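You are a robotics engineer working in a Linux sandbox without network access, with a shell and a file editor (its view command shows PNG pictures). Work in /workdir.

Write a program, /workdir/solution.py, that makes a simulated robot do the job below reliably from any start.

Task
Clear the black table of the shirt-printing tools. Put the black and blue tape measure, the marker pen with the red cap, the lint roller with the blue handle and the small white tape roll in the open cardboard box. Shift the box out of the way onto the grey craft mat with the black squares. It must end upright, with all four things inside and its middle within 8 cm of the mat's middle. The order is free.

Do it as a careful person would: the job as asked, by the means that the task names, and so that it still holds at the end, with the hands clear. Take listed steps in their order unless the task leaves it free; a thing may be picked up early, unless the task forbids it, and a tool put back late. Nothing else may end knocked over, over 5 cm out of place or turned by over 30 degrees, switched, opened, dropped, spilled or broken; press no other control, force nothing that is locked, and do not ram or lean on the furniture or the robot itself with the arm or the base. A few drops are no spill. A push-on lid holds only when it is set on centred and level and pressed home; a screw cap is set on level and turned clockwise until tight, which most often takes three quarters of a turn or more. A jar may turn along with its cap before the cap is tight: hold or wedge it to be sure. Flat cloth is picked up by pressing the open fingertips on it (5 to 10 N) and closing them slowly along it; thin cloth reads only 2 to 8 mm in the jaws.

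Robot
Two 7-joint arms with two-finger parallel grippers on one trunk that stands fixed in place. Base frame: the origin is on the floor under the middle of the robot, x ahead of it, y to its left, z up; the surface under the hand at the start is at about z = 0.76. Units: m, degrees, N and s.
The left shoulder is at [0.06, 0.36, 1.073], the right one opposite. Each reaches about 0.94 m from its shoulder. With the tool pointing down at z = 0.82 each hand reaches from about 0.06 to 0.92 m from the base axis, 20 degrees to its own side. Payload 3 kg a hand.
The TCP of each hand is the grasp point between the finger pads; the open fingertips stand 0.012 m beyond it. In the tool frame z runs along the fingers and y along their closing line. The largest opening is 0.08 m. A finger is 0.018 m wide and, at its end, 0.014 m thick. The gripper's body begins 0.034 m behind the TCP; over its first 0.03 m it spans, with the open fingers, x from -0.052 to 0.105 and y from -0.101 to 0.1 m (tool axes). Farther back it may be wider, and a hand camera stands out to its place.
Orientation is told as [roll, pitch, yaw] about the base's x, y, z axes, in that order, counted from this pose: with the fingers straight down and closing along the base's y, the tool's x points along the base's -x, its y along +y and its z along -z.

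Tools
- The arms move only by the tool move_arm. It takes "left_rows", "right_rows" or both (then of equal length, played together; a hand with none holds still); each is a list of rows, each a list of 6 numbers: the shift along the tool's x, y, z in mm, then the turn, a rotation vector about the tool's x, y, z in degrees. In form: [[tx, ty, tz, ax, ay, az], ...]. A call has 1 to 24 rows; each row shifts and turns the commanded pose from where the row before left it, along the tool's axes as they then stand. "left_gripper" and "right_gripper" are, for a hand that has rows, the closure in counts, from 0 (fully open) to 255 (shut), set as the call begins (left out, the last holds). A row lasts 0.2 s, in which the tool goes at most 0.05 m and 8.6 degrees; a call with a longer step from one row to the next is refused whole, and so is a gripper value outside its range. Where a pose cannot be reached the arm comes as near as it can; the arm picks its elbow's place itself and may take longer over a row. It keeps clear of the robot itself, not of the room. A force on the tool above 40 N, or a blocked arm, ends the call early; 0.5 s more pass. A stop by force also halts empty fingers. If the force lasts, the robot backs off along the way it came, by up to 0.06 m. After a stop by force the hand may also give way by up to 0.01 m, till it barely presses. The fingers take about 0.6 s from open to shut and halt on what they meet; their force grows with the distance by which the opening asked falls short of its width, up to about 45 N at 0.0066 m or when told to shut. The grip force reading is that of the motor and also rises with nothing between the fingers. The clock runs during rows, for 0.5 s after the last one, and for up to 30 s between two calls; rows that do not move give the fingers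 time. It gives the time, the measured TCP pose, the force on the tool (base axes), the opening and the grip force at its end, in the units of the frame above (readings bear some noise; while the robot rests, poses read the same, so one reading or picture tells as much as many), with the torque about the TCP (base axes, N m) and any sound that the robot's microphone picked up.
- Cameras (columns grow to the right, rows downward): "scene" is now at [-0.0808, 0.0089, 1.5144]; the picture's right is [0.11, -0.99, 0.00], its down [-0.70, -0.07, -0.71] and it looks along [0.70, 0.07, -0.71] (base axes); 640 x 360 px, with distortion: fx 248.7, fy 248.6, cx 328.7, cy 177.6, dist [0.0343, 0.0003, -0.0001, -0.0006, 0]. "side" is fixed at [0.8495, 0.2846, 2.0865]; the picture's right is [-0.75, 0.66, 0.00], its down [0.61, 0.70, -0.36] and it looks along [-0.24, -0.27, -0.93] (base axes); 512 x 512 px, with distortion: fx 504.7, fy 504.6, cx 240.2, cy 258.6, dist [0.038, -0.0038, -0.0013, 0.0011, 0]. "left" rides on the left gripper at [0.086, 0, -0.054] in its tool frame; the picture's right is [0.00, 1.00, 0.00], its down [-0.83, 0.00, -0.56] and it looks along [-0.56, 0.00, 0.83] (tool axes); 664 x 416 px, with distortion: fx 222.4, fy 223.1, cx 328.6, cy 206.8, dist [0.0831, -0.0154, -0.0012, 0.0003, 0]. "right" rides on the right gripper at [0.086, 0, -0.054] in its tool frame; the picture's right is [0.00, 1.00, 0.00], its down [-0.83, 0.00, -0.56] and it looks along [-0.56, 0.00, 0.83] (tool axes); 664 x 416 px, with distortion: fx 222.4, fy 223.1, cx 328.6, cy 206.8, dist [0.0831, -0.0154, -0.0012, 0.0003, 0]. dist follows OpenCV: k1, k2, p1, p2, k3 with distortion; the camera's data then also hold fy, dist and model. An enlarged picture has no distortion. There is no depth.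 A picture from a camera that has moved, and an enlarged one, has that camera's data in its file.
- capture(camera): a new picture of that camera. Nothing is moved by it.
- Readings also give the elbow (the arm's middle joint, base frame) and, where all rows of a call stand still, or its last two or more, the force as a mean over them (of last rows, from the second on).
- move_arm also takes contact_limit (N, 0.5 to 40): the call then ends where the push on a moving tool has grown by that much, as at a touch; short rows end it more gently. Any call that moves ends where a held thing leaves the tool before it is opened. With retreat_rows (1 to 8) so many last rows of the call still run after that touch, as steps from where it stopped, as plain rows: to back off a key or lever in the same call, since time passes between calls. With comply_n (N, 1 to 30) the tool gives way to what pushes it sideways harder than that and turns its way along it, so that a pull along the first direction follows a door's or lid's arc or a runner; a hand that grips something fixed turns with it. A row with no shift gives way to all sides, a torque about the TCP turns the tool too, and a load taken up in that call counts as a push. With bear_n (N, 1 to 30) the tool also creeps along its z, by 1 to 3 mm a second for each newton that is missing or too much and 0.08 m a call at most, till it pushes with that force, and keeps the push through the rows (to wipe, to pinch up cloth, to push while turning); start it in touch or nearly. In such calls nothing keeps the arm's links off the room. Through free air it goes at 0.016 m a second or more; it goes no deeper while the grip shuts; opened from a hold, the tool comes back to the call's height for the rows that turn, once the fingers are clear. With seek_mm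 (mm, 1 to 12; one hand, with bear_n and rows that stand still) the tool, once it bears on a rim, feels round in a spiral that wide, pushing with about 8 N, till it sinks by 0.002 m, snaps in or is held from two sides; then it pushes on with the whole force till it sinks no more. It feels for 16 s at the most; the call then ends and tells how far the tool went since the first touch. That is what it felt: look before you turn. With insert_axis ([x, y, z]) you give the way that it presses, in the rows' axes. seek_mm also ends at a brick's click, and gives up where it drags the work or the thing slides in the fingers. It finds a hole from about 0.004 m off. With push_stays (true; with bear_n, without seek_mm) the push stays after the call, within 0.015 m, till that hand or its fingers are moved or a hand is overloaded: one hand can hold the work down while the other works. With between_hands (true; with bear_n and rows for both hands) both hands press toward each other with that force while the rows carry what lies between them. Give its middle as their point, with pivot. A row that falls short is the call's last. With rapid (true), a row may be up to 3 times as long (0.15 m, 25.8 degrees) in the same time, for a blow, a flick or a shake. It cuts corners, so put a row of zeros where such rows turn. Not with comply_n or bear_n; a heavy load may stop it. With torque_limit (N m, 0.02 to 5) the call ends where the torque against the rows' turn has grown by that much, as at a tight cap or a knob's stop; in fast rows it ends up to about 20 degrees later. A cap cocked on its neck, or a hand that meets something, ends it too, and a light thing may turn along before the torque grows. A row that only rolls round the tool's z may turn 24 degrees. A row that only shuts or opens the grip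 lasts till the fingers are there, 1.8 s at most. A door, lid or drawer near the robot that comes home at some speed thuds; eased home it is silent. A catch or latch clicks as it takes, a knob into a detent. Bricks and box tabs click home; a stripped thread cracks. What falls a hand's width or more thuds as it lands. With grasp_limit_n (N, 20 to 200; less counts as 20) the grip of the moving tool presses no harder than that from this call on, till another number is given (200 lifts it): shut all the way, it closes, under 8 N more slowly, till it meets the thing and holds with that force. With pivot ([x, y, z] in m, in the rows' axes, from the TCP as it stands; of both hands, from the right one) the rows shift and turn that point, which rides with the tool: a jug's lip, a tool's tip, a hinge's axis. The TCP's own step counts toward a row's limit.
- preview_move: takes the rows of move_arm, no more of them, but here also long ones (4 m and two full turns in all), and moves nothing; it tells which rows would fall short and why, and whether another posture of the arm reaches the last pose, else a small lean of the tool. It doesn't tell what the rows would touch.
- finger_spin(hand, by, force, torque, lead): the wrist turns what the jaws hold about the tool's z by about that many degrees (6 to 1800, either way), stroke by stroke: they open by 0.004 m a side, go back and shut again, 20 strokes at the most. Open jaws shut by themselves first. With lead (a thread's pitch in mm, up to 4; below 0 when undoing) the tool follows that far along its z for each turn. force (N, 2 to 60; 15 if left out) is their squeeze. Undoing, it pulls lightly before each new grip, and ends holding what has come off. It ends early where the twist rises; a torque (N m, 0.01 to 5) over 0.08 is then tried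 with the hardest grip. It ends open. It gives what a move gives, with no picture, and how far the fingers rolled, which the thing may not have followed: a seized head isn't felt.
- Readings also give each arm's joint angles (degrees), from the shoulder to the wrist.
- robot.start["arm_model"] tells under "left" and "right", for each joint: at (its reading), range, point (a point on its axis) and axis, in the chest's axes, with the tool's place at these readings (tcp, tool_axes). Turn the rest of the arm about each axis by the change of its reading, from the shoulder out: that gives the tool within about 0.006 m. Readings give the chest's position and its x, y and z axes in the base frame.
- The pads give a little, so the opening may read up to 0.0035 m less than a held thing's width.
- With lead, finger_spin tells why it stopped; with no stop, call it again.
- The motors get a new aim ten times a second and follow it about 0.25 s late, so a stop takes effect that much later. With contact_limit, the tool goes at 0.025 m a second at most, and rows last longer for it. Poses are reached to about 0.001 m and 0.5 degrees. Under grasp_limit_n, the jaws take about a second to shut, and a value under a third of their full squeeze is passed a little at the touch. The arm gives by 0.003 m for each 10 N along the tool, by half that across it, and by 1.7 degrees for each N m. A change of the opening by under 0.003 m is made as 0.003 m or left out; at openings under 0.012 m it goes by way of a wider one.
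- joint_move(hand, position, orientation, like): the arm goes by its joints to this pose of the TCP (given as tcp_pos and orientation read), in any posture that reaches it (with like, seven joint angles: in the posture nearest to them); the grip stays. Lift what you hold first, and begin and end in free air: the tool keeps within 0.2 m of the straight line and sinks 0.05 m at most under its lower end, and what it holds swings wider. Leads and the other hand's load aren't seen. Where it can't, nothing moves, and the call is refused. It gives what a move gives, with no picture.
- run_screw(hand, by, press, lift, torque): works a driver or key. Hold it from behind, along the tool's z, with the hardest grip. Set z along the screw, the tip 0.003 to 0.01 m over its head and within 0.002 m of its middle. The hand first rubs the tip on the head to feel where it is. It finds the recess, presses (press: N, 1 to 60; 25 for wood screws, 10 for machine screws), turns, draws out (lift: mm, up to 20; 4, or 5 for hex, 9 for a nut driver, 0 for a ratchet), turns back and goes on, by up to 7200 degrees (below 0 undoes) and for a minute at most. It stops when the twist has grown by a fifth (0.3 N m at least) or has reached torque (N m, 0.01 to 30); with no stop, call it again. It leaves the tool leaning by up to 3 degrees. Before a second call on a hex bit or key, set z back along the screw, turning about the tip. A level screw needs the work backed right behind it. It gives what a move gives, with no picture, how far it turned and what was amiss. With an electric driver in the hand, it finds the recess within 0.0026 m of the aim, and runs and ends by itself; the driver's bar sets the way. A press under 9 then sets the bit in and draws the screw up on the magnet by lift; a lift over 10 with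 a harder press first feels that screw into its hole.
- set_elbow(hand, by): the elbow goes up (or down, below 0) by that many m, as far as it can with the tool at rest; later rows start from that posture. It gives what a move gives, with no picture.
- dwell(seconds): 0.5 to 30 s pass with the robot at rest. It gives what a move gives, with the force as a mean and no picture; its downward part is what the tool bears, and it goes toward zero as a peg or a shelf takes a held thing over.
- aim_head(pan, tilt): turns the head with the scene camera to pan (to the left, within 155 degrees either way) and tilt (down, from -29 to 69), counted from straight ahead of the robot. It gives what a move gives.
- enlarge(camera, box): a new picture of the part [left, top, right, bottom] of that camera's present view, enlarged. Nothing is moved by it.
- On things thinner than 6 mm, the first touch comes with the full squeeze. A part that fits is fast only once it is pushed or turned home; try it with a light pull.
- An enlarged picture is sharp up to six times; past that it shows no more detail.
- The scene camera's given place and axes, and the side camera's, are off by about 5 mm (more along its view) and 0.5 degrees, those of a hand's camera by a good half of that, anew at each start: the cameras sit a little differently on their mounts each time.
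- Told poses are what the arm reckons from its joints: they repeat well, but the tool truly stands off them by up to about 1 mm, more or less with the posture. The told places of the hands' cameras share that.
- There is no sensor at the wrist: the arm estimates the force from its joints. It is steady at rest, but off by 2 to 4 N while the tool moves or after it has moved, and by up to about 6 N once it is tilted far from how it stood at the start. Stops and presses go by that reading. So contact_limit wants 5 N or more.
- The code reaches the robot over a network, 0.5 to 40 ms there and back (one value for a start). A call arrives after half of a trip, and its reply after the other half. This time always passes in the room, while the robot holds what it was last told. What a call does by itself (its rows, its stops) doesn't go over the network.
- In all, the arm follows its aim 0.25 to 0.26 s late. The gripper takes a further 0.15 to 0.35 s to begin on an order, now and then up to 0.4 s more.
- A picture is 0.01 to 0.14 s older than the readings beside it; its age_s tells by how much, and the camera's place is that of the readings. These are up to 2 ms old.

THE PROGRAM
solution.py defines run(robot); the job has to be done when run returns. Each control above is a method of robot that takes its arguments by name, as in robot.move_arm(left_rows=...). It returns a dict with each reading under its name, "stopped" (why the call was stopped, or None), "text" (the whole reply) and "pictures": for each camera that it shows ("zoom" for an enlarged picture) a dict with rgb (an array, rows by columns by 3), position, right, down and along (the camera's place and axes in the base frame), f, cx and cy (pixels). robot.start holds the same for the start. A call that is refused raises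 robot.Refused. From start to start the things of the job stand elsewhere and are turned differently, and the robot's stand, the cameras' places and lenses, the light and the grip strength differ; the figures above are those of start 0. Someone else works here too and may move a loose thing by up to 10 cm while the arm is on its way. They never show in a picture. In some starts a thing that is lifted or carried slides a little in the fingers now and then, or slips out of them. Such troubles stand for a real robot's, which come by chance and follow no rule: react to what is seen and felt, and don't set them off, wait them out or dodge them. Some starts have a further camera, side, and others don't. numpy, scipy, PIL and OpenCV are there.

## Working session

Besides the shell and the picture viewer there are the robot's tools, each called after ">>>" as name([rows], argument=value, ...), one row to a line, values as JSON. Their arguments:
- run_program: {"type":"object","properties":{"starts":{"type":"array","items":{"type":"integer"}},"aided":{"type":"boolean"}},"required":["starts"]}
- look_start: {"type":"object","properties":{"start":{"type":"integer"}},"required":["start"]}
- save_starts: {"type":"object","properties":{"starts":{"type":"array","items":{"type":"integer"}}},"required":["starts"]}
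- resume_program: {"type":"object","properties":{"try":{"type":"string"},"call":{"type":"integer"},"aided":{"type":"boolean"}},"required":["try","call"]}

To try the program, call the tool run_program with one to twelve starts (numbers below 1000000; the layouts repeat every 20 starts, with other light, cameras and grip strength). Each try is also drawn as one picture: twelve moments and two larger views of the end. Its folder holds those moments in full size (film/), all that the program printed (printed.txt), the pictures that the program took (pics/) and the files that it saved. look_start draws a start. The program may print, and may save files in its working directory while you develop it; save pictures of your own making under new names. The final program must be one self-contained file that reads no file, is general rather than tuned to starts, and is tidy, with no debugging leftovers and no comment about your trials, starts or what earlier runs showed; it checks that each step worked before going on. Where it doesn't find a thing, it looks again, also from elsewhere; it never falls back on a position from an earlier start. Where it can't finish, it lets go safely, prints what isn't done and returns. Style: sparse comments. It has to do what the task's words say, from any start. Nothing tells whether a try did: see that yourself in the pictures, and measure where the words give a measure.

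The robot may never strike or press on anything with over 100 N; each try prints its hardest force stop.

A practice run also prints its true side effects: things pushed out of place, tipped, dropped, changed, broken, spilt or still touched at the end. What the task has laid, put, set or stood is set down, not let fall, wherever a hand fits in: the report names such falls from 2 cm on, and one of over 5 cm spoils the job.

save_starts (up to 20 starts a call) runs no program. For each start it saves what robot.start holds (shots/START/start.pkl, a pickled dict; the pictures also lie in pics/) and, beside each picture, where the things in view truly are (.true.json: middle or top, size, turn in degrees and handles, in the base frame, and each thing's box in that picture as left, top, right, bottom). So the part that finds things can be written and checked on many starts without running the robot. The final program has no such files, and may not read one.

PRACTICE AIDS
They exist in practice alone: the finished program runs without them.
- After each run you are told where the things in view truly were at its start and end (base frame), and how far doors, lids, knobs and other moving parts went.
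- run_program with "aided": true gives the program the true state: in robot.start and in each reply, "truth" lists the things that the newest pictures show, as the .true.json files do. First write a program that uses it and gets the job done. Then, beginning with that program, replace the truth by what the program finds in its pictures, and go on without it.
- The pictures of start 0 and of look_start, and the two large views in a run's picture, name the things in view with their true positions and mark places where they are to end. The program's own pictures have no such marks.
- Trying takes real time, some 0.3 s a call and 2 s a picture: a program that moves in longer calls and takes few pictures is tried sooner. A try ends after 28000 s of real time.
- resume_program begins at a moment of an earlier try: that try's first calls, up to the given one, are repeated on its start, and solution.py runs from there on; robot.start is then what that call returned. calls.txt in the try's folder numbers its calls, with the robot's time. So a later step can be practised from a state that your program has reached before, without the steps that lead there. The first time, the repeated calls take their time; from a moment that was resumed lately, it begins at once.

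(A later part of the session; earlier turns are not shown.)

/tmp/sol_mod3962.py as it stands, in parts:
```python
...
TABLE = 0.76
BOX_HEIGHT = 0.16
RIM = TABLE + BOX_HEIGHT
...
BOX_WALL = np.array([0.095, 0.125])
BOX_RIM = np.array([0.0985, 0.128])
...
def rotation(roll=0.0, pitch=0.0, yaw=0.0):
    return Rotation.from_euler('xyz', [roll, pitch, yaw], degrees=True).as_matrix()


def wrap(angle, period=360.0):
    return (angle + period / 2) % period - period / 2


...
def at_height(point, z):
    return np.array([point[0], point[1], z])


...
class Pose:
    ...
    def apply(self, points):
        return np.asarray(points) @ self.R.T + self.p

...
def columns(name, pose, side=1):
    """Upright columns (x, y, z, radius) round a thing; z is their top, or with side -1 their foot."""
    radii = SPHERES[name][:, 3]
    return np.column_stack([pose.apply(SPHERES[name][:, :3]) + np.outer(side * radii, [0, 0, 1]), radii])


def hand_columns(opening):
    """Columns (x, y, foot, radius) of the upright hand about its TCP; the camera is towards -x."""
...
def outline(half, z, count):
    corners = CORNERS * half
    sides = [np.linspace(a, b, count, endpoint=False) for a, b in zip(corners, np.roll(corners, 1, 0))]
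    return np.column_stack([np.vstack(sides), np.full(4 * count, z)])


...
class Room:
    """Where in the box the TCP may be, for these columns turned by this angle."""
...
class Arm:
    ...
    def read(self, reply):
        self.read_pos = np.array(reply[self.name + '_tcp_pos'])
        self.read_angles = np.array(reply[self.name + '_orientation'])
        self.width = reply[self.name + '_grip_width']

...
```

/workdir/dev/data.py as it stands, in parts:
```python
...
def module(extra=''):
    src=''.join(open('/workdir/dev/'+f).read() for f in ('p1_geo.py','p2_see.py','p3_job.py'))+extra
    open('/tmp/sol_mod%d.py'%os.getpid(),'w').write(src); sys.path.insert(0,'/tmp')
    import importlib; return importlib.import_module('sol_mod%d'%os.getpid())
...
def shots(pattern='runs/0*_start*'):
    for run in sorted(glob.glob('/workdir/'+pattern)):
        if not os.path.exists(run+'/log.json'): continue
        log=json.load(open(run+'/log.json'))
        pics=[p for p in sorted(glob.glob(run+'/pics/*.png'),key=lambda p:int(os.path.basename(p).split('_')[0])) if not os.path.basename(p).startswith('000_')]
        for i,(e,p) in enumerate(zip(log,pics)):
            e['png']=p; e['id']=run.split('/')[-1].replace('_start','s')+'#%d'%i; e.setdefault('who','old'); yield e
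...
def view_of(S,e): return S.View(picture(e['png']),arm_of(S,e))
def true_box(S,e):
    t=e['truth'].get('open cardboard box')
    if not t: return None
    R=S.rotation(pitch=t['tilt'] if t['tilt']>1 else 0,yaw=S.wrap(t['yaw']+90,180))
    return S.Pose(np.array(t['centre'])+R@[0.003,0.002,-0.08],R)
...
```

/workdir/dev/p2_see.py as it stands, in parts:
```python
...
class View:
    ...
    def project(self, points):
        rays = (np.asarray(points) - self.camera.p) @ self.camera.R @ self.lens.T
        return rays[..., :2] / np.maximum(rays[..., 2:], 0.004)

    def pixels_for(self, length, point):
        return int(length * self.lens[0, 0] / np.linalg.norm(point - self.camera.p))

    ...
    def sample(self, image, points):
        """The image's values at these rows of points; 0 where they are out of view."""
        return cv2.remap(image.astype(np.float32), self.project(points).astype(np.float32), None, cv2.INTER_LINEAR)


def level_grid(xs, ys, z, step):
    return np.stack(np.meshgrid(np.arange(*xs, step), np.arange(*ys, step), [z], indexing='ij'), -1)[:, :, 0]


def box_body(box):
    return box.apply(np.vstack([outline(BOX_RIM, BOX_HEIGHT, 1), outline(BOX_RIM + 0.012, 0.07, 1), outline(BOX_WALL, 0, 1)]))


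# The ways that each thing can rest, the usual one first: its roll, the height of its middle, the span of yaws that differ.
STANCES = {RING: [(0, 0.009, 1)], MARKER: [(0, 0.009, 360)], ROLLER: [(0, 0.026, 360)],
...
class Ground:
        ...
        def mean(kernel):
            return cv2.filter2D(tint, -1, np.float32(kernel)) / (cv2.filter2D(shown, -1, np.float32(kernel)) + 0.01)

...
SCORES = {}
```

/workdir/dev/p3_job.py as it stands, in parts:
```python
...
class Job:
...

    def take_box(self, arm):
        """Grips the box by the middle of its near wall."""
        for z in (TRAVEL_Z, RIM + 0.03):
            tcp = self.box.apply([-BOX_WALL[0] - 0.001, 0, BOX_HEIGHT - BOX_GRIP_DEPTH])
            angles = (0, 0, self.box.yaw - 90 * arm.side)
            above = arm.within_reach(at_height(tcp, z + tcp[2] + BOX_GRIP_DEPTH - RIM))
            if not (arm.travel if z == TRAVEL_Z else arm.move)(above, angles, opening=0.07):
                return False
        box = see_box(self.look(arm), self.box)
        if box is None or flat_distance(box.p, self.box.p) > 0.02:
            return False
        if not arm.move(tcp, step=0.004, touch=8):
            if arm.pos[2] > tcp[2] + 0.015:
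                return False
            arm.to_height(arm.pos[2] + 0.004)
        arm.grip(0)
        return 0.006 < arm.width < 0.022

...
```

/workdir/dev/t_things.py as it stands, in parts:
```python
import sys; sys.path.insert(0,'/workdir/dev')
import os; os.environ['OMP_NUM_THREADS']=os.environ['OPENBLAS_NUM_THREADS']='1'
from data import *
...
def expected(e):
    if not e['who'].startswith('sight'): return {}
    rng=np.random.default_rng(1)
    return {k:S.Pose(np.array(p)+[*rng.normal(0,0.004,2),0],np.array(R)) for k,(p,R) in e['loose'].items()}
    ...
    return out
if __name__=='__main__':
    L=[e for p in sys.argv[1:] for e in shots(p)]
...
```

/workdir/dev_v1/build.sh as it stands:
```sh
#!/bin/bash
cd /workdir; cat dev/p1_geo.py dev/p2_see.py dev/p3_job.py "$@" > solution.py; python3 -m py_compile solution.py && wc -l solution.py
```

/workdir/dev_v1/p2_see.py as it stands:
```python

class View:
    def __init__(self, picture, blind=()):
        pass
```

View /workdir/pics/m.png

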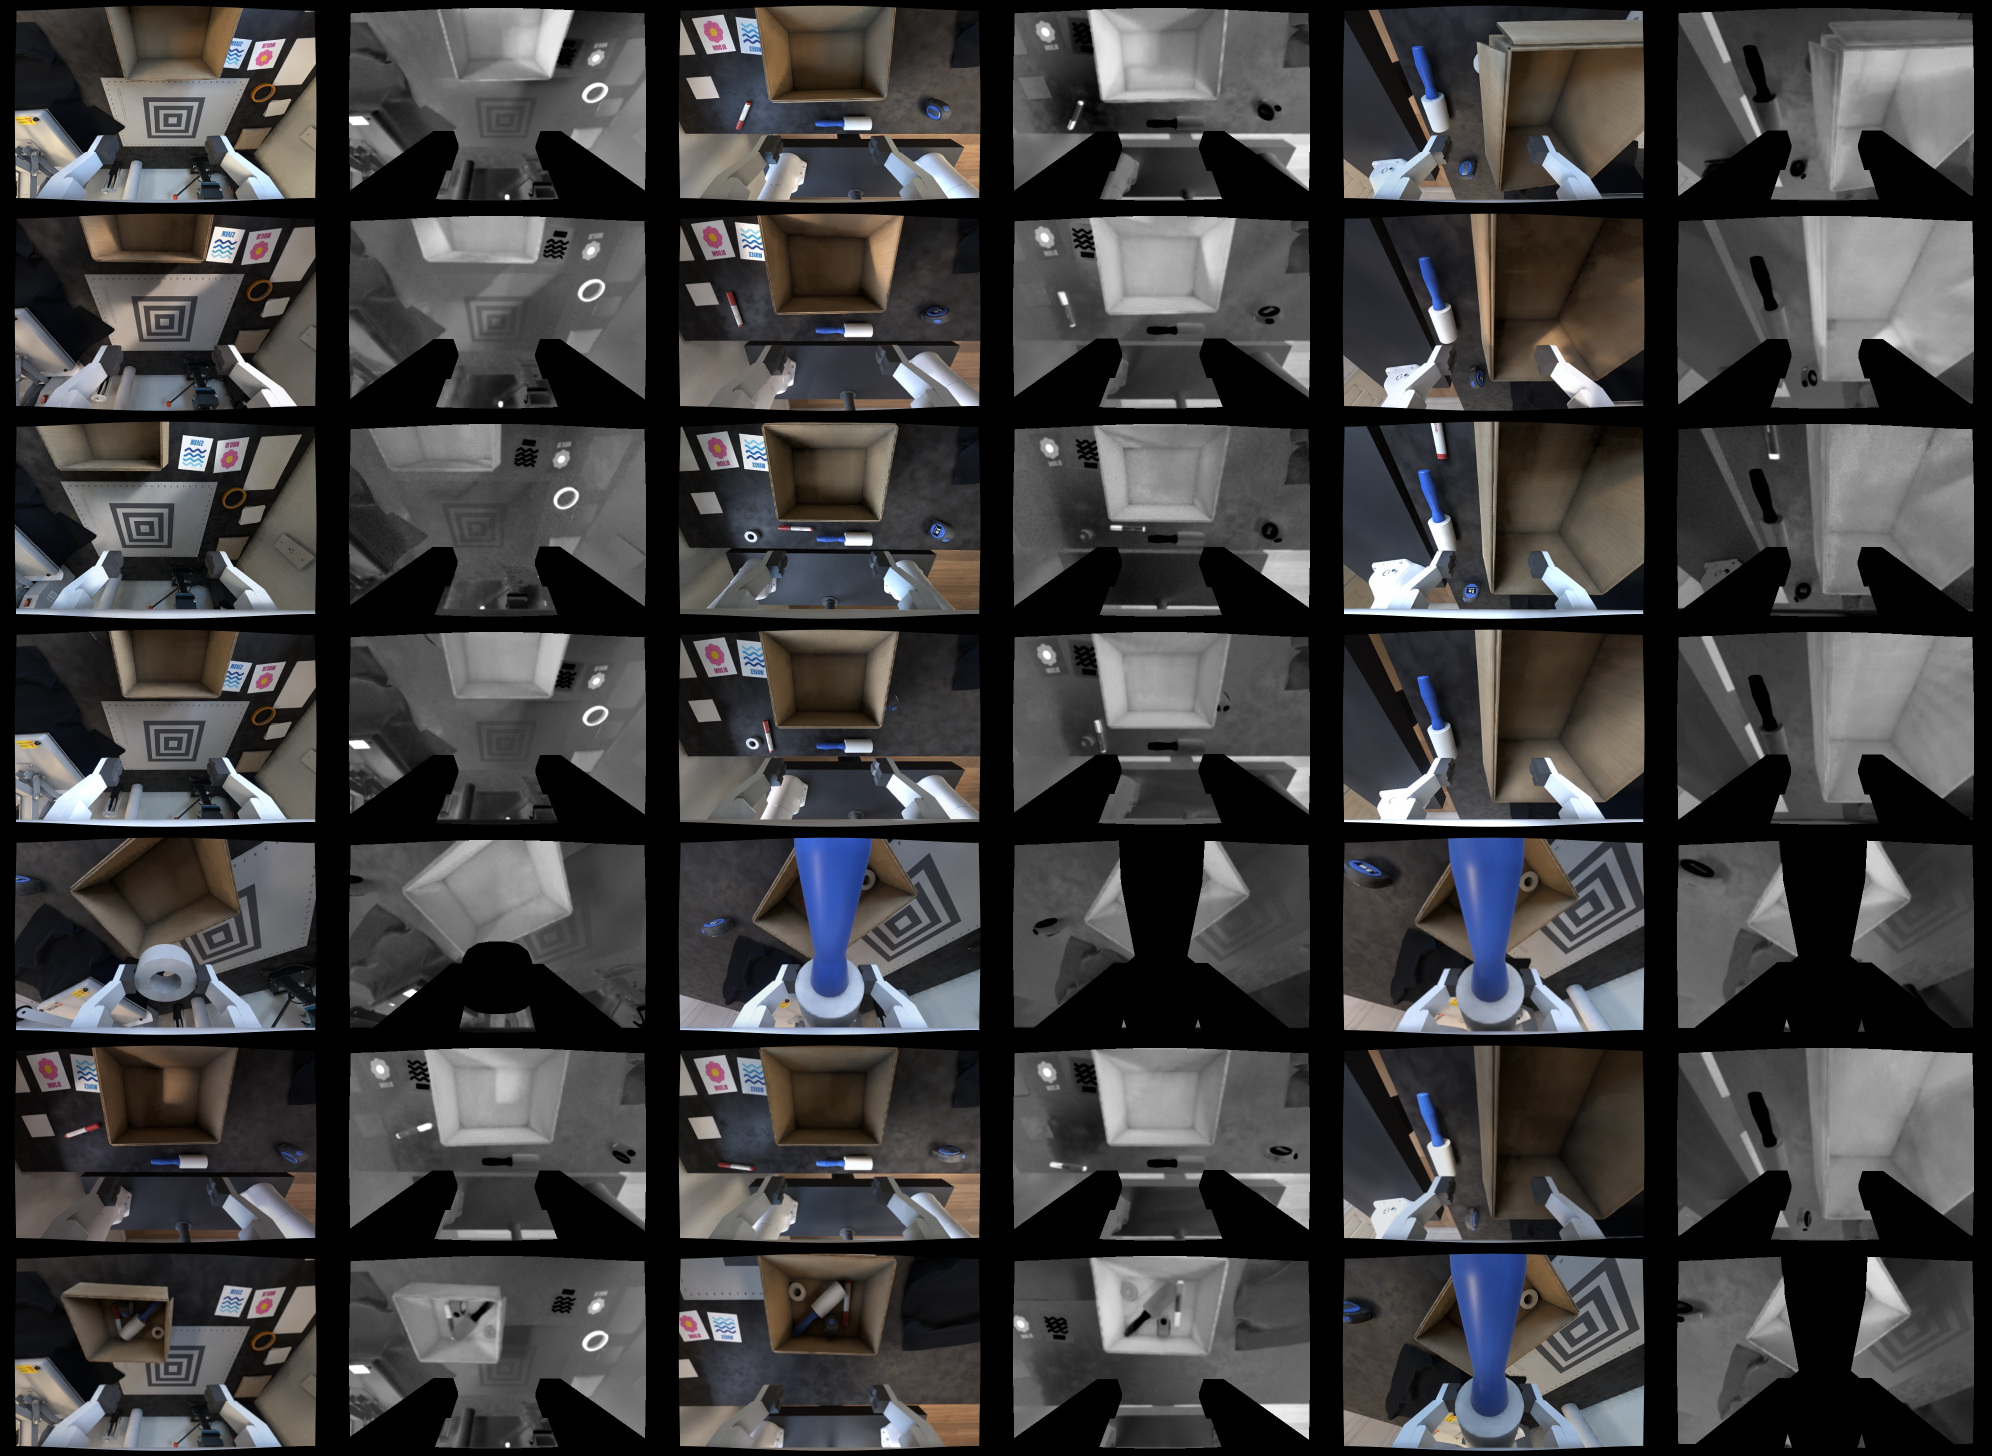

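```bash
cd /workdir && python3 - <<'E'
s=open('dev/p2_see.py').read()
def rep(a,b):
    global s
    assert s.count(a)==1,(a,s.count(a)); s=s.replace(a,b)
i=s.index("def box_body"); j=s.index("# The ways that each thing can rest")
s=s[:i]+'''# The corners of the box's rim, of the flaps that hang outside its walls, and of its bottom.
BOX_BODY = np.vstack([outline(BOX_RIM, BOX_HEIGHT, 1), outline([0.11, 0.125], 0.068, 1),
                      outline([0.095, 0.14], 0.068, 1), outline(BOX_WALL, 0, 1)])


def box_body(box):
    return box.apply(BOX_BODY)


def box_pose(x, y, yaw, roll=0.0, pitch=0.0):
    axes = rotation(roll, pitch, wrap(yaw, 180))
    return Pose((x, y, TABLE + np.abs(axes[2, :2]) @ BOX_WALL), axes)


def box_guesses(view, brown, step=0.005):
    """The x, y and yaw at which a rim best parts brown from not brown."""
    grid = level_grid((0.1, 1.25), (-0.6, 0.8), RIM, step)
    near = np.linalg.norm(grid - view.camera.p, axis=2) < 3.5 * (view.camera.p[2] - RIM)
    level = view.sample(np.clip(2 * (brown - np.percentile(brown[view.clear], 30)) - 1.6, -1, 1) * view.clear, grid) * near
    offsets, found = level_grid((-0.19, 0.191), (-0.19, 0.191), 0, step), []
    for yaw in range(-90, 90, 5):
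        outside = (np.abs(offsets @ rotation(yaw=yaw))[..., :2] - BOX_RIM).max(2)
        kernel = np.where(outside < 0, 0.15, 0) - np.sign(outside) * (np.abs(outside) < 0.018)
        _, score, _, (column, row) = cv2.minMaxLoc(cv2.filter2D(level, -1, kernel, borderType=cv2.BORDER_CONSTANT))
        found.append((score, *grid[row, column, :2], yaw))
    return [guess[1:] for guess in sorted(found)[-3:]]


def box_edges(view, brown, box, reach):
    """Points of the box's outline in its own frame, and for each the outward normal, the offset and the
    height of the strongest step out of brown within reach in the view."""
    corners = view.project(box_body(box))
    hull = cv2.convexHull(np.float32(corners), returnPoints=False)[:, 0]
    points, normals = [], []
    for a, b in zip(hull, np.roll(hull, -1)):
        along = np.linspace(BOX_BODY[a], BOX_BODY[b], int(np.linalg.norm(BOX_BODY[a] - BOX_BODY[b]) / 0.005) + 2)[2:-2]
        dx, dy = (corners[b] - corners[a]) / np.linalg.norm(corners[b] - corners[a])
        points += list(along)
        normals += [(dy, -dx)] * len(along)
    points, normals, offsets = np.array(points), np.array(normals), np.arange(-reach - 2, reach + 2.1, 0.5)
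    pixels = np.float32(view.project(box.apply(points))[:, None] + normals[:, None] * offsets[:, None])
    profile, clear = (cv2.remap(np.float32(image), pixels, None, cv2.INTER_LINEAR) for image in (brown, view.clear))
    steps = (profile[:, :-8] - profile[:, 8:]) * (clear[:, :-8] * clear[:, 8:] > 0.99)
    shown = clear[:, len(offsets) // 2] > 0.99
    return points[shown], normals[shown], offsets[4 + steps.argmax(1)][shown], steps.max(1)[shown]


def fit_box(view, brown, start):
    """The box's pose near the start, and how well both its length and its width are borne out."""
    values = np.array(start, float)
    for reach in (0.02, 0.012, 0.006, 0.004):
        box = box_pose(*values)
        points, normals, offsets, steps = box_edges(view, brown, box, view.pixels_for(reach, at_height(box.p, RIM)) + 2)
        aims = view.project(box.apply(points)) + normals * offsets[:, None]
        weights = np.clip(steps / 0.6 - 0.3, 0, 1) * np.where(points[:, 2] > BOX_HEIGHT - 0.001, 1, 0.4)

        def misfit(values):
            return ((view.project(box_pose(*values).apply(points)) - aims) * normals).sum(1)

        values = least_squares(lambda x: np.r_[weights * misfit(x), 0.3 * x[3:], (x - values)[:2] * 100], values, loss='soft_l1',
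                               x_scale=[0.001, 0.001, 1, 1, 1][:len(values)]).x
    borne = (steps > 0.35) & (np.abs(misfit(values)) * np.where(points[:, 2] > BOX_HEIGHT - 0.001, 1, 0.4) < 2.5)
    on_ends = np.argmax(np.abs(points[:, :2]) - BOX_RIM, 1) == 1
    least = min(borne[on_ends].sum(), borne[~on_ends].sum())
    return borne.sum() / max(len(borne), 1) * min(least / 12, 1), values


def see_box(view, expected=None):
    """The box's pose, or None. It may lean on something that lies under it."""
    root = np.sqrt(cv2.GaussianBlur(view.rgb, (3, 3), 0.6) + 10)
    brown = root[..., 0] - root[..., 2]
    starts = box_guesses(view, brown) + ([(*expected.p[:2], expected.yaw)] if expected else [])
    score, values = max((fit_box(view, brown, (*start, 0, 0)) for start in starts), key=lambda fit: fit[0])
    SCORES['tilted'] = score, values
    if np.hypot(*values[3:]) < 2:
        score, values = fit_box(view, brown, values[:3])
    SCORES['box'] = score, box_pose(*values)
    return box_pose(*values) if score > 0.7 else None


'''+s[j:]
open('dev/p2_see.py','w').write(s)
E
cat > dev/t_box.py <<'E'
import sys; sys.path.insert(0,'/workdir/dev')
import os; os.environ['OMP_NUM_THREADS']=os.environ['OPENBLAS_NUM_THREADS']='1'
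from data import *
import pickle,time,multiprocessing as mp
cv2.setNumThreads(1)
S=module()
def one(e):
    v=view_of(S,e); T=true_box(S,e); prior=None
    if e['box'] and e['who'].split('<')[0] in('take_box','stow'): prior=S.Pose(e['box'][0],np.array(e['box'][1]))
    t=time.time(); P=S.see_box(v,prior); t=time.time()-t
    sc,B=S.SCORES['box']; who=e['who'].replace('<<module>','')
    if who.startswith('stow'): who+=' '+str(e['load'] and e['load'][0])
    return dict(id=e['id'],who=who,score=sc,P=(B.p,B.R),T=T and (T.p,T.R),seen=P is not None,t=t,tilted=S.SCORES['tilted'][1],hand=e['hand'],rpy=e['rpy'])
if __name__=='__main__':
    L=[e for p in sys.argv[1:] for e in shots(p)]
    with mp.Pool(2) as p: R=p.map(one,L,chunksize=4)
    pickle.dump(R,open('/tmp/box.pkl','wb')); np.set_printoptions(precision=2,suppress=True,linewidth=200)
    print('time',np.percentile([r['t'] for r in R],[50,100]))
    for r in R:
        P=S.Pose(*r['P']); r['d']=999; r['dy']=0; r['dt']=0
        if r['T']:
            T=S.Pose(*r['T']); r['v']=(P.apply([0,0,.08])-T.apply([0,0,.08]))[:2]*1000; r['d']=np.linalg.norm(r['v']); r['dy']=abs(S.wrap(P.yaw-T.yaw,180)); r['dt']=abs(P.tilt-T.tilt)
    for w in dict.fromkeys(r['who'] for r in R):
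        G=[r for r in R if r['who']==w]; ok=[r for r in G if r['seen'] and r['d']<15]
        print(w,len(G),'ok',len(ok))
        if ok: print('   score',np.percentile([r['score'] for r in ok],[0,10,50]),'d',np.percentile([r['d'] for r in ok],[50,90,100]),'mean',np.mean([r['v'] for r in ok],0),'yaw',np.percentile([r['dy'] for r in ok],[50,100]),'tilt',np.percentile([r['dt'] for r in ok],[50,90,100]))
        print('   false',[(r['id'],round(r['score'],2),round(r['d'])) for r in G if r['seen'] and r['d']>=15][:8])
        if not w.startswith(('sight','old')): print('   missed',[(r['id'],round(r['score'],2),round(r['d'])) for r in G if not r['seen']][:8])
E
time python3 dev/t_box.py 'runs/011_start*' 'runs/010_start*' 2>&1 | sed 's/np.float64//g'
```

```text
time [0.24 0.95]
find_mat 20 ok 20
   score [0.83 0.89 0.99] d [ 4.37  8.04 12.08] mean [-3.12 -0.29] yaw [0.45 2.03] tilt [0.19 2.98 3.49]
   false []
   missed []
look_over<find_box 43 ok 42
   score [0.71 0.91 0.98] d [2.57 5.13 7.2 ] mean [1.33 0.17] yaw [0.25 0.73] tilt [0.   0.48 1.65]
   false []
   missed [('011s11#5', (0.69), 3)]
look_over<survey 20 ok 9
   score [0.84 0.85 0.96] d [ 5.21  8.8  10.81] mean [-5.18 -1.46] yaw [0.47 1.5 ] tilt [0.5  2.16 3.71]
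   false []
   missed [('011s1#3', (0.08), 187), ('011s11#3', (0.01), 91), ('011s22#2', (0.4), 75), ('011s6#3', (0.0), 133), ('011s8#2', (0.55), 39), ('011s8#3', (0.0), 133), ('011s9#3', (0.14), 203), ('010s10#3', (0.02), 101)]
take_box<bring_box 22 ok 8
   score [0.7  0.73 0.84] d [ 6.64 10.06 11.44] mean [-4.9   1.37] yaw [1.37 1.91] tilt [0.36 1.53 2.82]
   false [('010s2#4', (0.94), 17)]
   missed [('011s1#7', (0.68), 6), ('011s1#31', (0.45), 5), ('011s22#4', (0.67), 8), ('011s6#36', (0.46), 7), ('011s6#38', (0.45), 6), ('011s8#4', (0.41), 7), ('011s8#24', (0.45), 9), ('011s9#26', (0.42), 8)]
sight_grasp<pick 115 ok 4
   score [0.91 0.91 0.93] d [5.2  8.1  8.84] mean [ 1.26 -5.25] yaw [0.53 1.35] tilt [0.   2.81 4.01]
   false []
stow<load_next white tape roll 32 ok 23
   score [0.75 0.81 0.98] d [ 2.66 10.07 10.29] mean [ 1.45 -1.28] yaw [0.34 2.52] tilt [0.   0.   2.47]
   false []
   missed [('011s11#8', (0.6), 5), ('011s22#10', (0.63), 7), ('010s2#51', (0.0), 574), ('010s2#52', (0.06), 557), ('010s2#53', (0.03), 601), ('010s2#54', (0.21), 559), ('010s2#55', (0.16), 555), ('010s2#56', (0.12), 564)]
stow<load_next None 48 ok 39
   score [0.71 0.81 0.96] d [2.43 6.06 7.34] mean [-1.49 -0.22] yaw [0.29 1.  ] tilt [0. 0. 0.]
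   false []
   missed [('011s11#9', (0.42), 4), ('011s11#17', (0.57), 4), ('011s11#21', (0.53), 5), ('011s22#11', (0.6), 2), ('011s6#21', (0.12), 429), ('011s8#21', (0.52), 3), ('010s16#9', (0.67), 2), ('010s16#17', (0.7), 3)]
stow<load_next marker pen 10 ok 9
   score [0.7  0.72 0.99] d [2.25 4.81 7.05] mean [-1.31 -0.92] yaw [0.46 0.72] tilt [0. 0. 0.]
   false []
   missed [('011s11#12', (0.34), 2)]
stow<load_next lint roller 10 ok 8
   score [0.73 0.74 0.91] d [2.56 4.26 5.69] mean [-2.14  0.43] yaw [0.2  0.59] tilt [0. 0. 0.]
   false []
   missed [('011s11#16', (0.67), 4), ('011s22#18', (0.66), 2)]
stow<load_next tape measure 11 ok 10
   score [0.86 0.93 1.  ] d [2.25 4.78 5.38] mean [0.85 0.08] yaw [0.36 0.63] tilt [0.   0.22 2.2 ]
   false []
   missed [('011s11#20', (0.5), 5)]
real	0m46.259s
user	1m28.889s
sys	0m1.159s
```

```bash
cd /workdir && cat > dev/v_box.py <<'E'
import sys; sys.path.insert(0,'/workdir/dev')
from data import *
import pickle
S=module(); R={r['id']:r for r in pickle.load(open('/tmp/box.pkl','rb'))}; E={e['id']:e for e in shots()}; out=[]
for a in sys.argv[1:]:
    v=view_of(S,E[a]); r=R[a]; B=S.Pose(*r['P'])
    root=np.sqrt(cv2.GaussianBlur(v.rgb,(3,3),0.6)+10); brown=root[...,0]-root[...,2]
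    im=(np.clip(255*(v.rgb/255)**0.7,0,255)*(0.6+0.4*v.clear[...,None])).astype(np.uint8)[:,:,::-1].copy()
    p,n,o,st=S.box_edges(v,brown,B,v.pixels_for(0.006,S.at_height(B.p,S.RIM))+2)
    q=v.project(B.apply(p))
    for qq,nn,oo,ss in zip(q,n,o,st):
        x,y=np.int32(np.round(qq)); im[y,x]=(255,255,0)
        cv2.circle(im,tuple(np.int32(np.round(qq+nn*oo)).tolist()),1,(0,255,0) if ss>0.6 else (0,255,255) if ss>0.35 else (0,0,255),-1)
    cv2.putText(im,'%s %.2f'%(a,r['score']),(20,400),0,0.6,(0,255,255)); out.append(im)
while len(out)%3: out.append(out[0]*0)
cv2.imwrite('/workdir/pics/m.png',np.vstack([np.hstack(out[i:i+3]) for i in range(0,len(out),3)]))
E
python3 dev/v_box.py 011s11#5 011s11#12 011s11#9 011s8#21 011s22#10 011s8#4 011s1#31 010s2#4 011s9#26
```

```text
(no output)
```

View /workdir/pics/m.png

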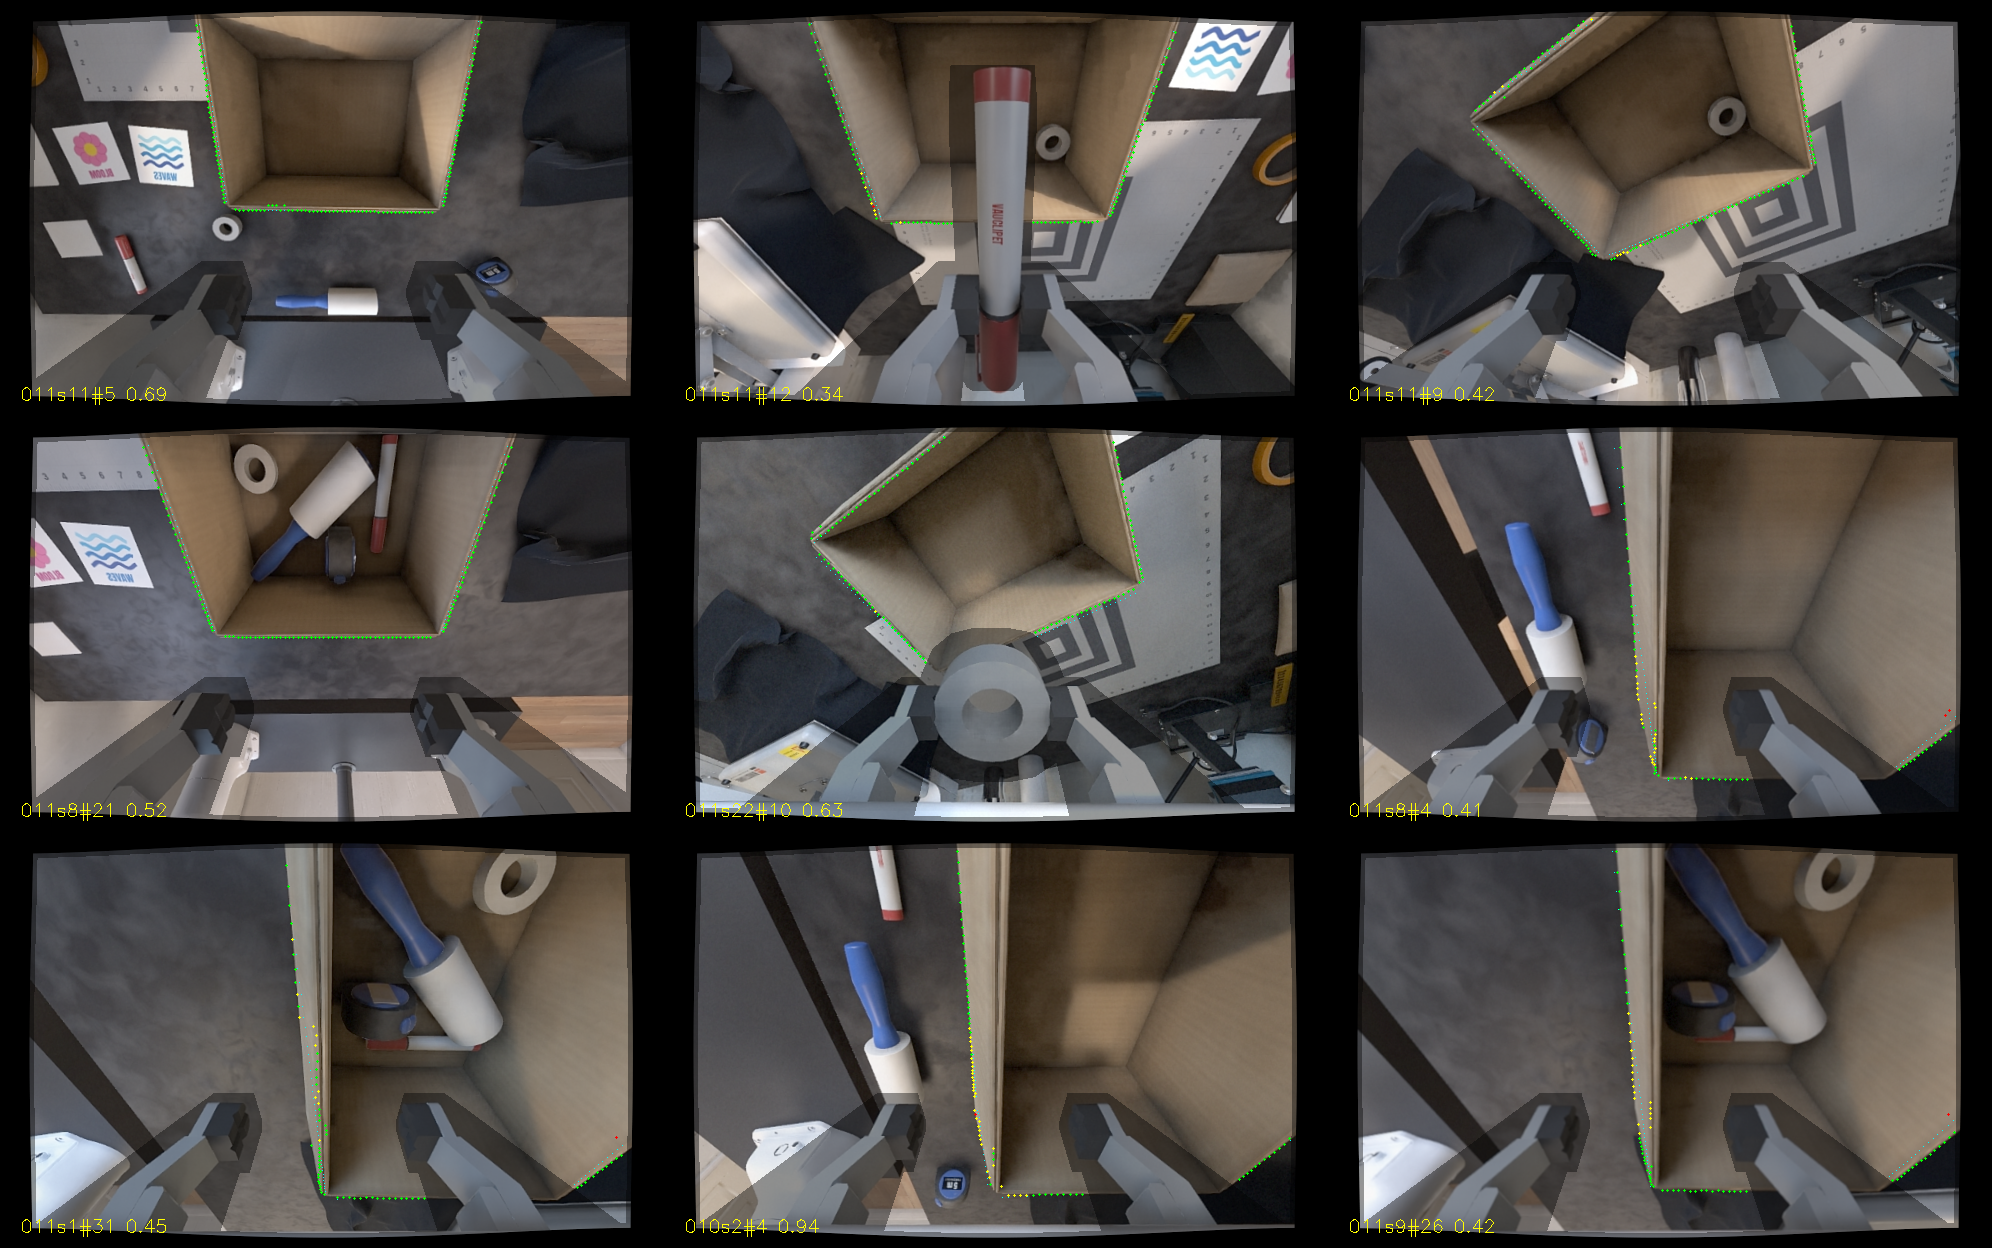

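```bash
cd /workdir && cat > dev/t_calib.py <<'E'
import sys; sys.path.insert(0,'/workdir/dev')
from data import *
import pickle,collections
from scipy.optimize import least_squares
from scipy.spatial.transform import Rotation
S=module(); R={r['id']:r for r in pickle.load(open('/tmp/box.pkl','rb'))}; D=collections.defaultdict(list)
for e in shots():
    r=R.get(e['id'])
    if not r or not r['T'] or not r['who'].startswith(('stow','look_over<find_box','take','find_mat')): continue
    T=S.Pose(*r['T']); B=S.Pose(*r['P'])
    if e['truth']['open cardboard box']['tilt']>0.4 or np.linalg.norm(T.p-B.p)>0.015: continue
    v=view_of(S,e); root=np.sqrt(cv2.GaussianBlur(v.rgb,(3,3),0.6)+10); brown=root[...,0]-root[...,2]
    p,n,o,st=S.box_edges(v,brown,B,v.pixels_for(0.008,S.at_height(B.p,S.RIM))+2); k=st>0.5
    aims=(v.project(B.apply(p))+n*o[:,None])[k]
    D[e['id'].split('#')[0]+e['hand']].append((v.camera,v.lens,T,p[k],n[k],aims,r['who']))
K=[k for k in D if len(D[k])>=3]
def res(k,c,g,rim=True):
    out=[]
    for cam,lens,T,p,n,aims,who in D[k]:
        m=(p[:,2]>0.159) if rim else (np.abs(p[:,2]-0.068)<1e-4); p=p[m].copy(); ends=np.argmax(np.abs(p[:,:2])-S.BOX_RIM,1)==1
        p[~ends,0]+=np.sign(p[~ends,0])*g[0]/1e3; p[ends,1]+=np.sign(p[ends,1])*g[1]/1e3; p[:,2]+=g[2]/1e3; p[:,:2]+=g[3:5]/1e3
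        C=cam@S.Pose(c[:3]/1e3,Rotation.from_rotvec(c[3:],degrees=True).as_matrix())
        r=(T.apply(p)-C.p)@C.R@lens.T
        out.append(((r[:,:2]/r[:,2:]-aims[m])*n[m]).sum(1))
    return np.concatenate(out)
def f(x): return np.concatenate([np.r_[res(k,x[5+6*i:11+6*i],x[:5]),x[5+6*i:11+6*i]/[3,3,4,.3,.3,.3]*2] for i,k in enumerate(K)])
s=least_squares(f,np.zeros(5+6*len(K)),loss='soft_l1'); np.set_printoptions(precision=2,suppress=True,linewidth=200)
print('global',s.x[:5]); C={}
for i,k in enumerate(K):
    c=s.x[5+6*i:11+6*i]; C[k]=c; r=res(k,c,s.x[:5]); fl=res(k,c,s.x[:5]*[0,0,0,1,1],False)
    print(k,len(D[k]),c,'res',np.median(np.abs(r)).round(2),'flap',np.median(fl).round(1) if len(fl) else '')
print(np.std(list(C.values()),0),np.mean(list(C.values()),0)); pickle.dump(C,open('/tmp/calib.pkl','wb'))
E
time python3 dev/t_calib.py; python3 - <<'E'
import sys; sys.path.insert(0,'/workdir/dev')
from data import *
S=module()
for th in (0,15,30,42,44,46.5):
    P=S.Pose.level([-0.012,0,0],0); load=S.columns(S.ROLLER,P,-1)
    print(th,'hand',S.Room(S.hand_columns(0.06),th).play,S.Room(S.hand_columns(0.06),th).middle,'both',S.Room(np.vstack([S.hand_columns(0.06),load]),th).play,S.Room(np.vstack([S.hand_columns(0.06),load]),th).middle)
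E
```

```text
global [-0.24 -0.01 10.79 -1.19 -1.27]
010s10left 4 [ 9.9   2.05 -9.86 -0.77 -1.9  -0.35] res 0.53 flap 
010s2left 3 [  2.44   5.42 -12.14   0.07  -0.45   0.18] res 0.39 flap -4.6
010s5left 4 [ 10.48   4.57 -10.4   -0.83  -1.66  -0.33] res 0.41 flap 
011s22left 4 [  8.85   7.57 -12.6    0.25  -1.32  -0.27] res 0.37 flap -4.2
011s6left 3 [ 9.76  6.75 -9.04 -0.83 -1.92 -0.48] res 0.54 flap 
011s8left 4 [10.45  6.31 -7.1   0.2  -1.53 -0.29] res 0.57 flap 
[2.83 1.79 1.85 0.5  0.5  0.21] [  8.65   5.44 -10.19  -0.32  -1.46  -0.26]
0 hand [0.0105 0.019 ] [0.0275 0.    ] both [-0.01775  0.019  ] [0.01275 0.     ]
15 hand [0.01083856 0.01942411] [0.02617473 0.        ] both [-0.01725085  0.01942411] [0.00946691 0.        ]
30 hand [0.01031956 0.02636156] [0.01715416 0.        ] both [-0.00983459  0.02636156] [0.00579423 0.        ]
42 hand [0.00855209 0.03629766] [0.00403678 0.        ] both [0.00075423 0.03626208] [2.74330146e-03 3.55786950e-05]
44 hand [0.0085824  0.03830214] [0.00181766 0.        ] both [0.00288877 0.03512244] [0.00223549 0.00172952]
46.5 hand [0.00779216 0.03856609] [0.         0.00237276] both [0.00569603 0.03234574] [0.00160339 0.00236229]
real	0m2.487s
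user	0m3.517s
sys	0m0.237s
```

```bash
cd /workdir && python3 - <<'E'
import sys; sys.path.insert(0,'/workdir/dev')
from data import *
for run in ('011_start8','010_start5'):
  for e in shots('runs/'+run):
    t=e['truth'].get('open cardboard box')
    if t and not e['who'].startswith('sight'): print(e['id'],e['who'][:12],{k:t[k] for k in t if k in('centre','yaw','tilt','size','foot_top_z')})
print(e['truth']['craft mat'])
E
```

```text
011s8#0 find_mat<<mo {'centre': [0.537, 0.158, 0.84], 'size': [0.288, 0.227, 0.16], 'yaw': -90.0, 'tilt': 0, 'foot_top_z': [0.76, 0.92]}
011s8#1 look_over<fi {'centre': [0.537, 0.158, 0.84], 'size': [0.288, 0.227, 0.16], 'yaw': -90.0, 'tilt': 0, 'foot_top_z': [0.76, 0.92]}
011s8#2 look_over<su {'centre': [0.537, 0.158, 0.84], 'size': [0.288, 0.227, 0.16], 'yaw': -90.0, 'tilt': 0, 'foot_top_z': [0.76, 0.92]}
011s8#3 look_over<su {'centre': [0.537, 0.158, 0.84], 'size': [0.288, 0.227, 0.16], 'yaw': -90.0, 'tilt': 0, 'foot_top_z': [0.76, 0.92]}
011s8#4 take_box<bri {'centre': [0.537, 0.158, 0.84], 'size': [0.288, 0.227, 0.16], 'yaw': -90.0, 'tilt': 0, 'foot_top_z': [0.76, 0.92]}
011s8#5 look_over<fi {'centre': [0.665, 0.038, 0.841], 'size': [0.288, 0.227, 0.16], 'yaw': -90.0, 'tilt': 1, 'foot_top_z': [0.76, 0.923]}
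011s8#8 stow<load_ne {'centre': [0.665, 0.038, 0.841], 'size': [0.288, 0.227, 0.16], 'yaw': -90.0, 'tilt': 1, 'foot_top_z': [0.76, 0.923]}
011s8#9 stow<load_ne {'centre': [0.667, 0.04, 0.841], 'size': [0.288, 0.227, 0.16], 'yaw': -91.0, 'tilt': 1, 'foot_top_z': [0.76, 0.923]}
011s8#12 stow<load_ne {'centre': [0.667, 0.04, 0.841], 'size': [0.288, 0.227, 0.16], 'yaw': -91.0, 'tilt': 1, 'foot_top_z': [0.76, 0.923]}
011s8#13 stow<load_ne {'centre': [0.666, 0.039, 0.841], 'size': [0.288, 0.227, 0.16], 'yaw': -91.0, 'tilt': 1, 'foot_top_z': [0.76, 0.923]}
011s8#16 stow<load_ne {'centre': [0.666, 0.039, 0.841], 'size': [0.288, 0.227, 0.16], 'yaw': -91.0, 'tilt': 1, 'foot_top_z': [0.76, 0.923]}
011s8#17 stow<load_ne {'centre': [0.666, 0.039, 0.841], 'size': [0.288, 0.227, 0.16], 'yaw': -91.0, 'tilt': 1, 'foot_top_z': [0.76, 0.923]}
011s8#20 stow<load_ne {'centre': [0.666, 0.039, 0.841], 'size': [0.288, 0.227, 0.16], 'yaw': -91.0, 'tilt': 1, 'foot_top_z': [0.76, 0.923]}
011s8#21 stow<load_ne {'centre': [0.666, 0.039, 0.841], 'size': [0.288, 0.227, 0.16], 'yaw': -91.0, 'tilt': 1, 'foot_top_z': [0.76, 0.923]}
011s8#22 find_mat<<mo {'centre': [0.666, 0.039, 0.841], 'size': [0.288, 0.227, 0.16], 'yaw': -91.0, 'tilt': 1, 'foot_top_z': [0.76, 0.923]}
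011s8#23 look_over<fi {'centre': [0.666, 0.039, 0.841], 'size': [0.288, 0.227, 0.16], 'yaw': -91.0, 'tilt': 1, 'foot_top_z': [0.76, 0.923]}
011s8#24 take_box<bri {'centre': [0.666, 0.039, 0.841], 'size': [0.288, 0.227, 0.16], 'yaw': -91.0, 'tilt': 1, 'foot_top_z': [0.76, 0.923]}
011s8#25 look_over<fi {'centre': [0.923, 0.191, 0.842], 'size': [0.288, 0.227, 0.16], 'yaw': -90.0, 'tilt': 0, 'foot_top_z': [0.762, 0.922]}
010s5#0 find_mat<<mo {'centre': [0.537, 0.158, 0.84], 'size': [0.288, 0.227, 0.16], 'yaw': -90.0, 'tilt': 0, 'foot_top_z': [0.76, 0.92]}
010s5#1 look_over<fi {'centre': [0.537, 0.158, 0.84], 'size': [0.288, 0.227, 0.16], 'yaw': -90.0, 'tilt': 0, 'foot_top_z': [0.76, 0.92]}
010s5#2 look_over<su {'centre': [0.537, 0.158, 0.84], 'size': [0.288, 0.227, 0.16], 'yaw': -90.0, 'tilt': 0, 'foot_top_z': [0.76, 0.92]}
010s5#3 look_over<su {'centre': [0.537, 0.158, 0.84], 'size': [0.288, 0.227, 0.16], 'yaw': -90.0, 'tilt': 0, 'foot_top_z': [0.76, 0.92]}
010s5#4 take_box<bri {'centre': [0.537, 0.158, 0.84], 'size': [0.288, 0.227, 0.16], 'yaw': -90.0, 'tilt': 0, 'foot_top_z': [0.76, 0.92]}
010s5#5 look_over<fi {'centre': [0.665, 0.077, 0.841], 'size': [0.288, 0.227, 0.16], 'yaw': -90.0, 'tilt': 1, 'foot_top_z': [0.76, 0.923]}
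010s5#8 stow<load_ne {'centre': [0.665, 0.077, 0.841], 'size': [0.288, 0.227, 0.16], 'yaw': -90.0, 'tilt': 1, 'foot_top_z': [0.76, 0.923]}
010s5#9 stow<load_ne {'centre': [0.666, 0.078, 0.841], 'size': [0.288, 0.227, 0.16], 'yaw': -90.0, 'tilt': 1, 'foot_top_z': [0.76, 0.923]}
010s5#12 stow<load_ne {'centre': [0.666, 0.078, 0.841], 'size': [0.288, 0.227, 0.16], 'yaw': -90.0, 'tilt': 1, 'foot_top_z': [0.76, 0.923]}
010s5#13 stow<load_ne {'centre': [0.666, 0.078, 0.841], 'size': [0.288, 0.227, 0.16], 'yaw': -90.0, 'tilt': 1, 'foot_top_z': [0.76, 0.923]}
010s5#16 stow<load_ne {'centre': [0.666, 0.078, 0.841], 'size': [0.288, 0.227, 0.16], 'yaw': -90.0, 'tilt': 1, 'foot_top_z': [0.76, 0.923]}
010s5#17 stow<load_ne {'centre': [0.666, 0.077, 0.841], 'size': [0.288, 0.227, 0.16], 'yaw': -90.0, 'tilt': 1, 'foot_top_z': [0.76, 0.923]}
010s5#20 stow<load_ne {'centre': [0.666, 0.077, 0.841], 'size': [0.288, 0.227, 0.16], 'yaw': -90.0, 'tilt': 1, 'foot_top_z': [0.76, 0.923]}
010s5#21 stow<load_ne {'centre': [0.666, 0.077, 0.841], 'size': [0.288, 0.227, 0.16], 'yaw': -90.0, 'tilt': 1, 'foot_top_z': [0.76, 0.923]}
010s5#22 find_mat<<mo {'centre': [0.666, 0.077, 0.841], 'size': [0.288, 0.227, 0.16], 'yaw': -90.0, 'tilt': 1, 'foot_top_z': [0.76, 0.923]}
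010s5#23 look_over<fi {'centre': [0.666, 0.077, 0.841], 'size': [0.288, 0.227, 0.16], 'yaw': -90.0, 'tilt': 1, 'foot_top_z': [0.76, 0.923]}
010s5#24 take_box<bri {'centre': [0.666, 0.077, 0.841], 'size': [0.288, 0.227, 0.16], 'yaw': -90.0, 'tilt': 1, 'foot_top_z': [0.76, 0.923]}
010s5#25 look_over<fi {'centre': [0.925, 0.192, 0.842], 'size': [0.288, 0.227, 0.16], 'yaw': -90.0, 'tilt': 0, 'foot_top_z': [0.762, 0.922]}
{'name': 'craft mat', 'centre': [0.94, 0.19, 0.761], 'size': [0.622, 0.464, 0.002], 'yaw': -90.0, 'tilt': 0, 'foot_top_z': [0.76, 0.762]}
```

```bash
cd /workdir && sed -i "s/R=S.rotation(pitch=t\['tilt'\] if t\['tilt'\]>1 else 0,yaw/R=S.rotation(pitch=t['tilt'] if t['tilt']>1 else -0.6*t['tilt'],yaw/" dev/data.py && sed -i "s/\['tilt'\]>0.4 or/['tilt']>1 or/; s/    T=S.Pose(\*r\['T'\]); B=/    T=true_box(S,e); B=/" dev/t_calib.py && time python3 dev/t_calib.py
```

```text
global [ 0.02  0.67 10.37 -1.12 -0.29]
010s10left 14 [ 5.68  4.67 -8.73 -0.16 -1.2  -0.16] res 0.7 flap -5.4
010s16left 11 [ 4.67  6.57 -6.76  0.35 -0.73 -0.2 ] res 0.52 flap -9.4
010s2left 9 [  3.7    7.97 -10.62   0.6   -1.01   0.32] res 0.63 flap -3.5
010s2right 23 [ -0.34   8.5  -11.84   0.53   0.13   0.24] res 1.03 flap 
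010s5left 16 [ 7.78  7.32 -9.21 -0.28 -1.25 -0.4 ] res 0.59 flap -5.3
011s1left 11 [ 0.85  7.81 -7.77  0.37  0.24  0.27] res 0.67 flap 0.7
011s1right 4 [ 0.26  5.75 -8.79 -0.2  -0.18 -0.31] res 0.27 flap 
011s11left 11 [ 6.38  7.84 -4.49  0.61 -1.63 -0.09] res 0.69 flap -8.5
011s22left 14 [  6.61   3.19 -13.93  -0.57  -1.32  -0.33] res 0.7 flap -6.6
011s6left 16 [ 9.11 11.33 -6.94  0.22 -1.84 -0.19] res 0.95 flap -6.8
011s8left 14 [ 7.44  6.36 -6.76  0.35 -1.23  0.07] res 0.72 flap -4.5
011s9left 11 [ 6.57  7.89 -8.33  0.65 -0.97  0.28] res 0.93 flap -5.6
[3.   1.96 2.42 0.39 0.64 0.25] [ 4.89  7.1  -8.68  0.2  -0.92 -0.04]
real	0m15.055s
user	0m16.825s
sys	0m1.058s
```

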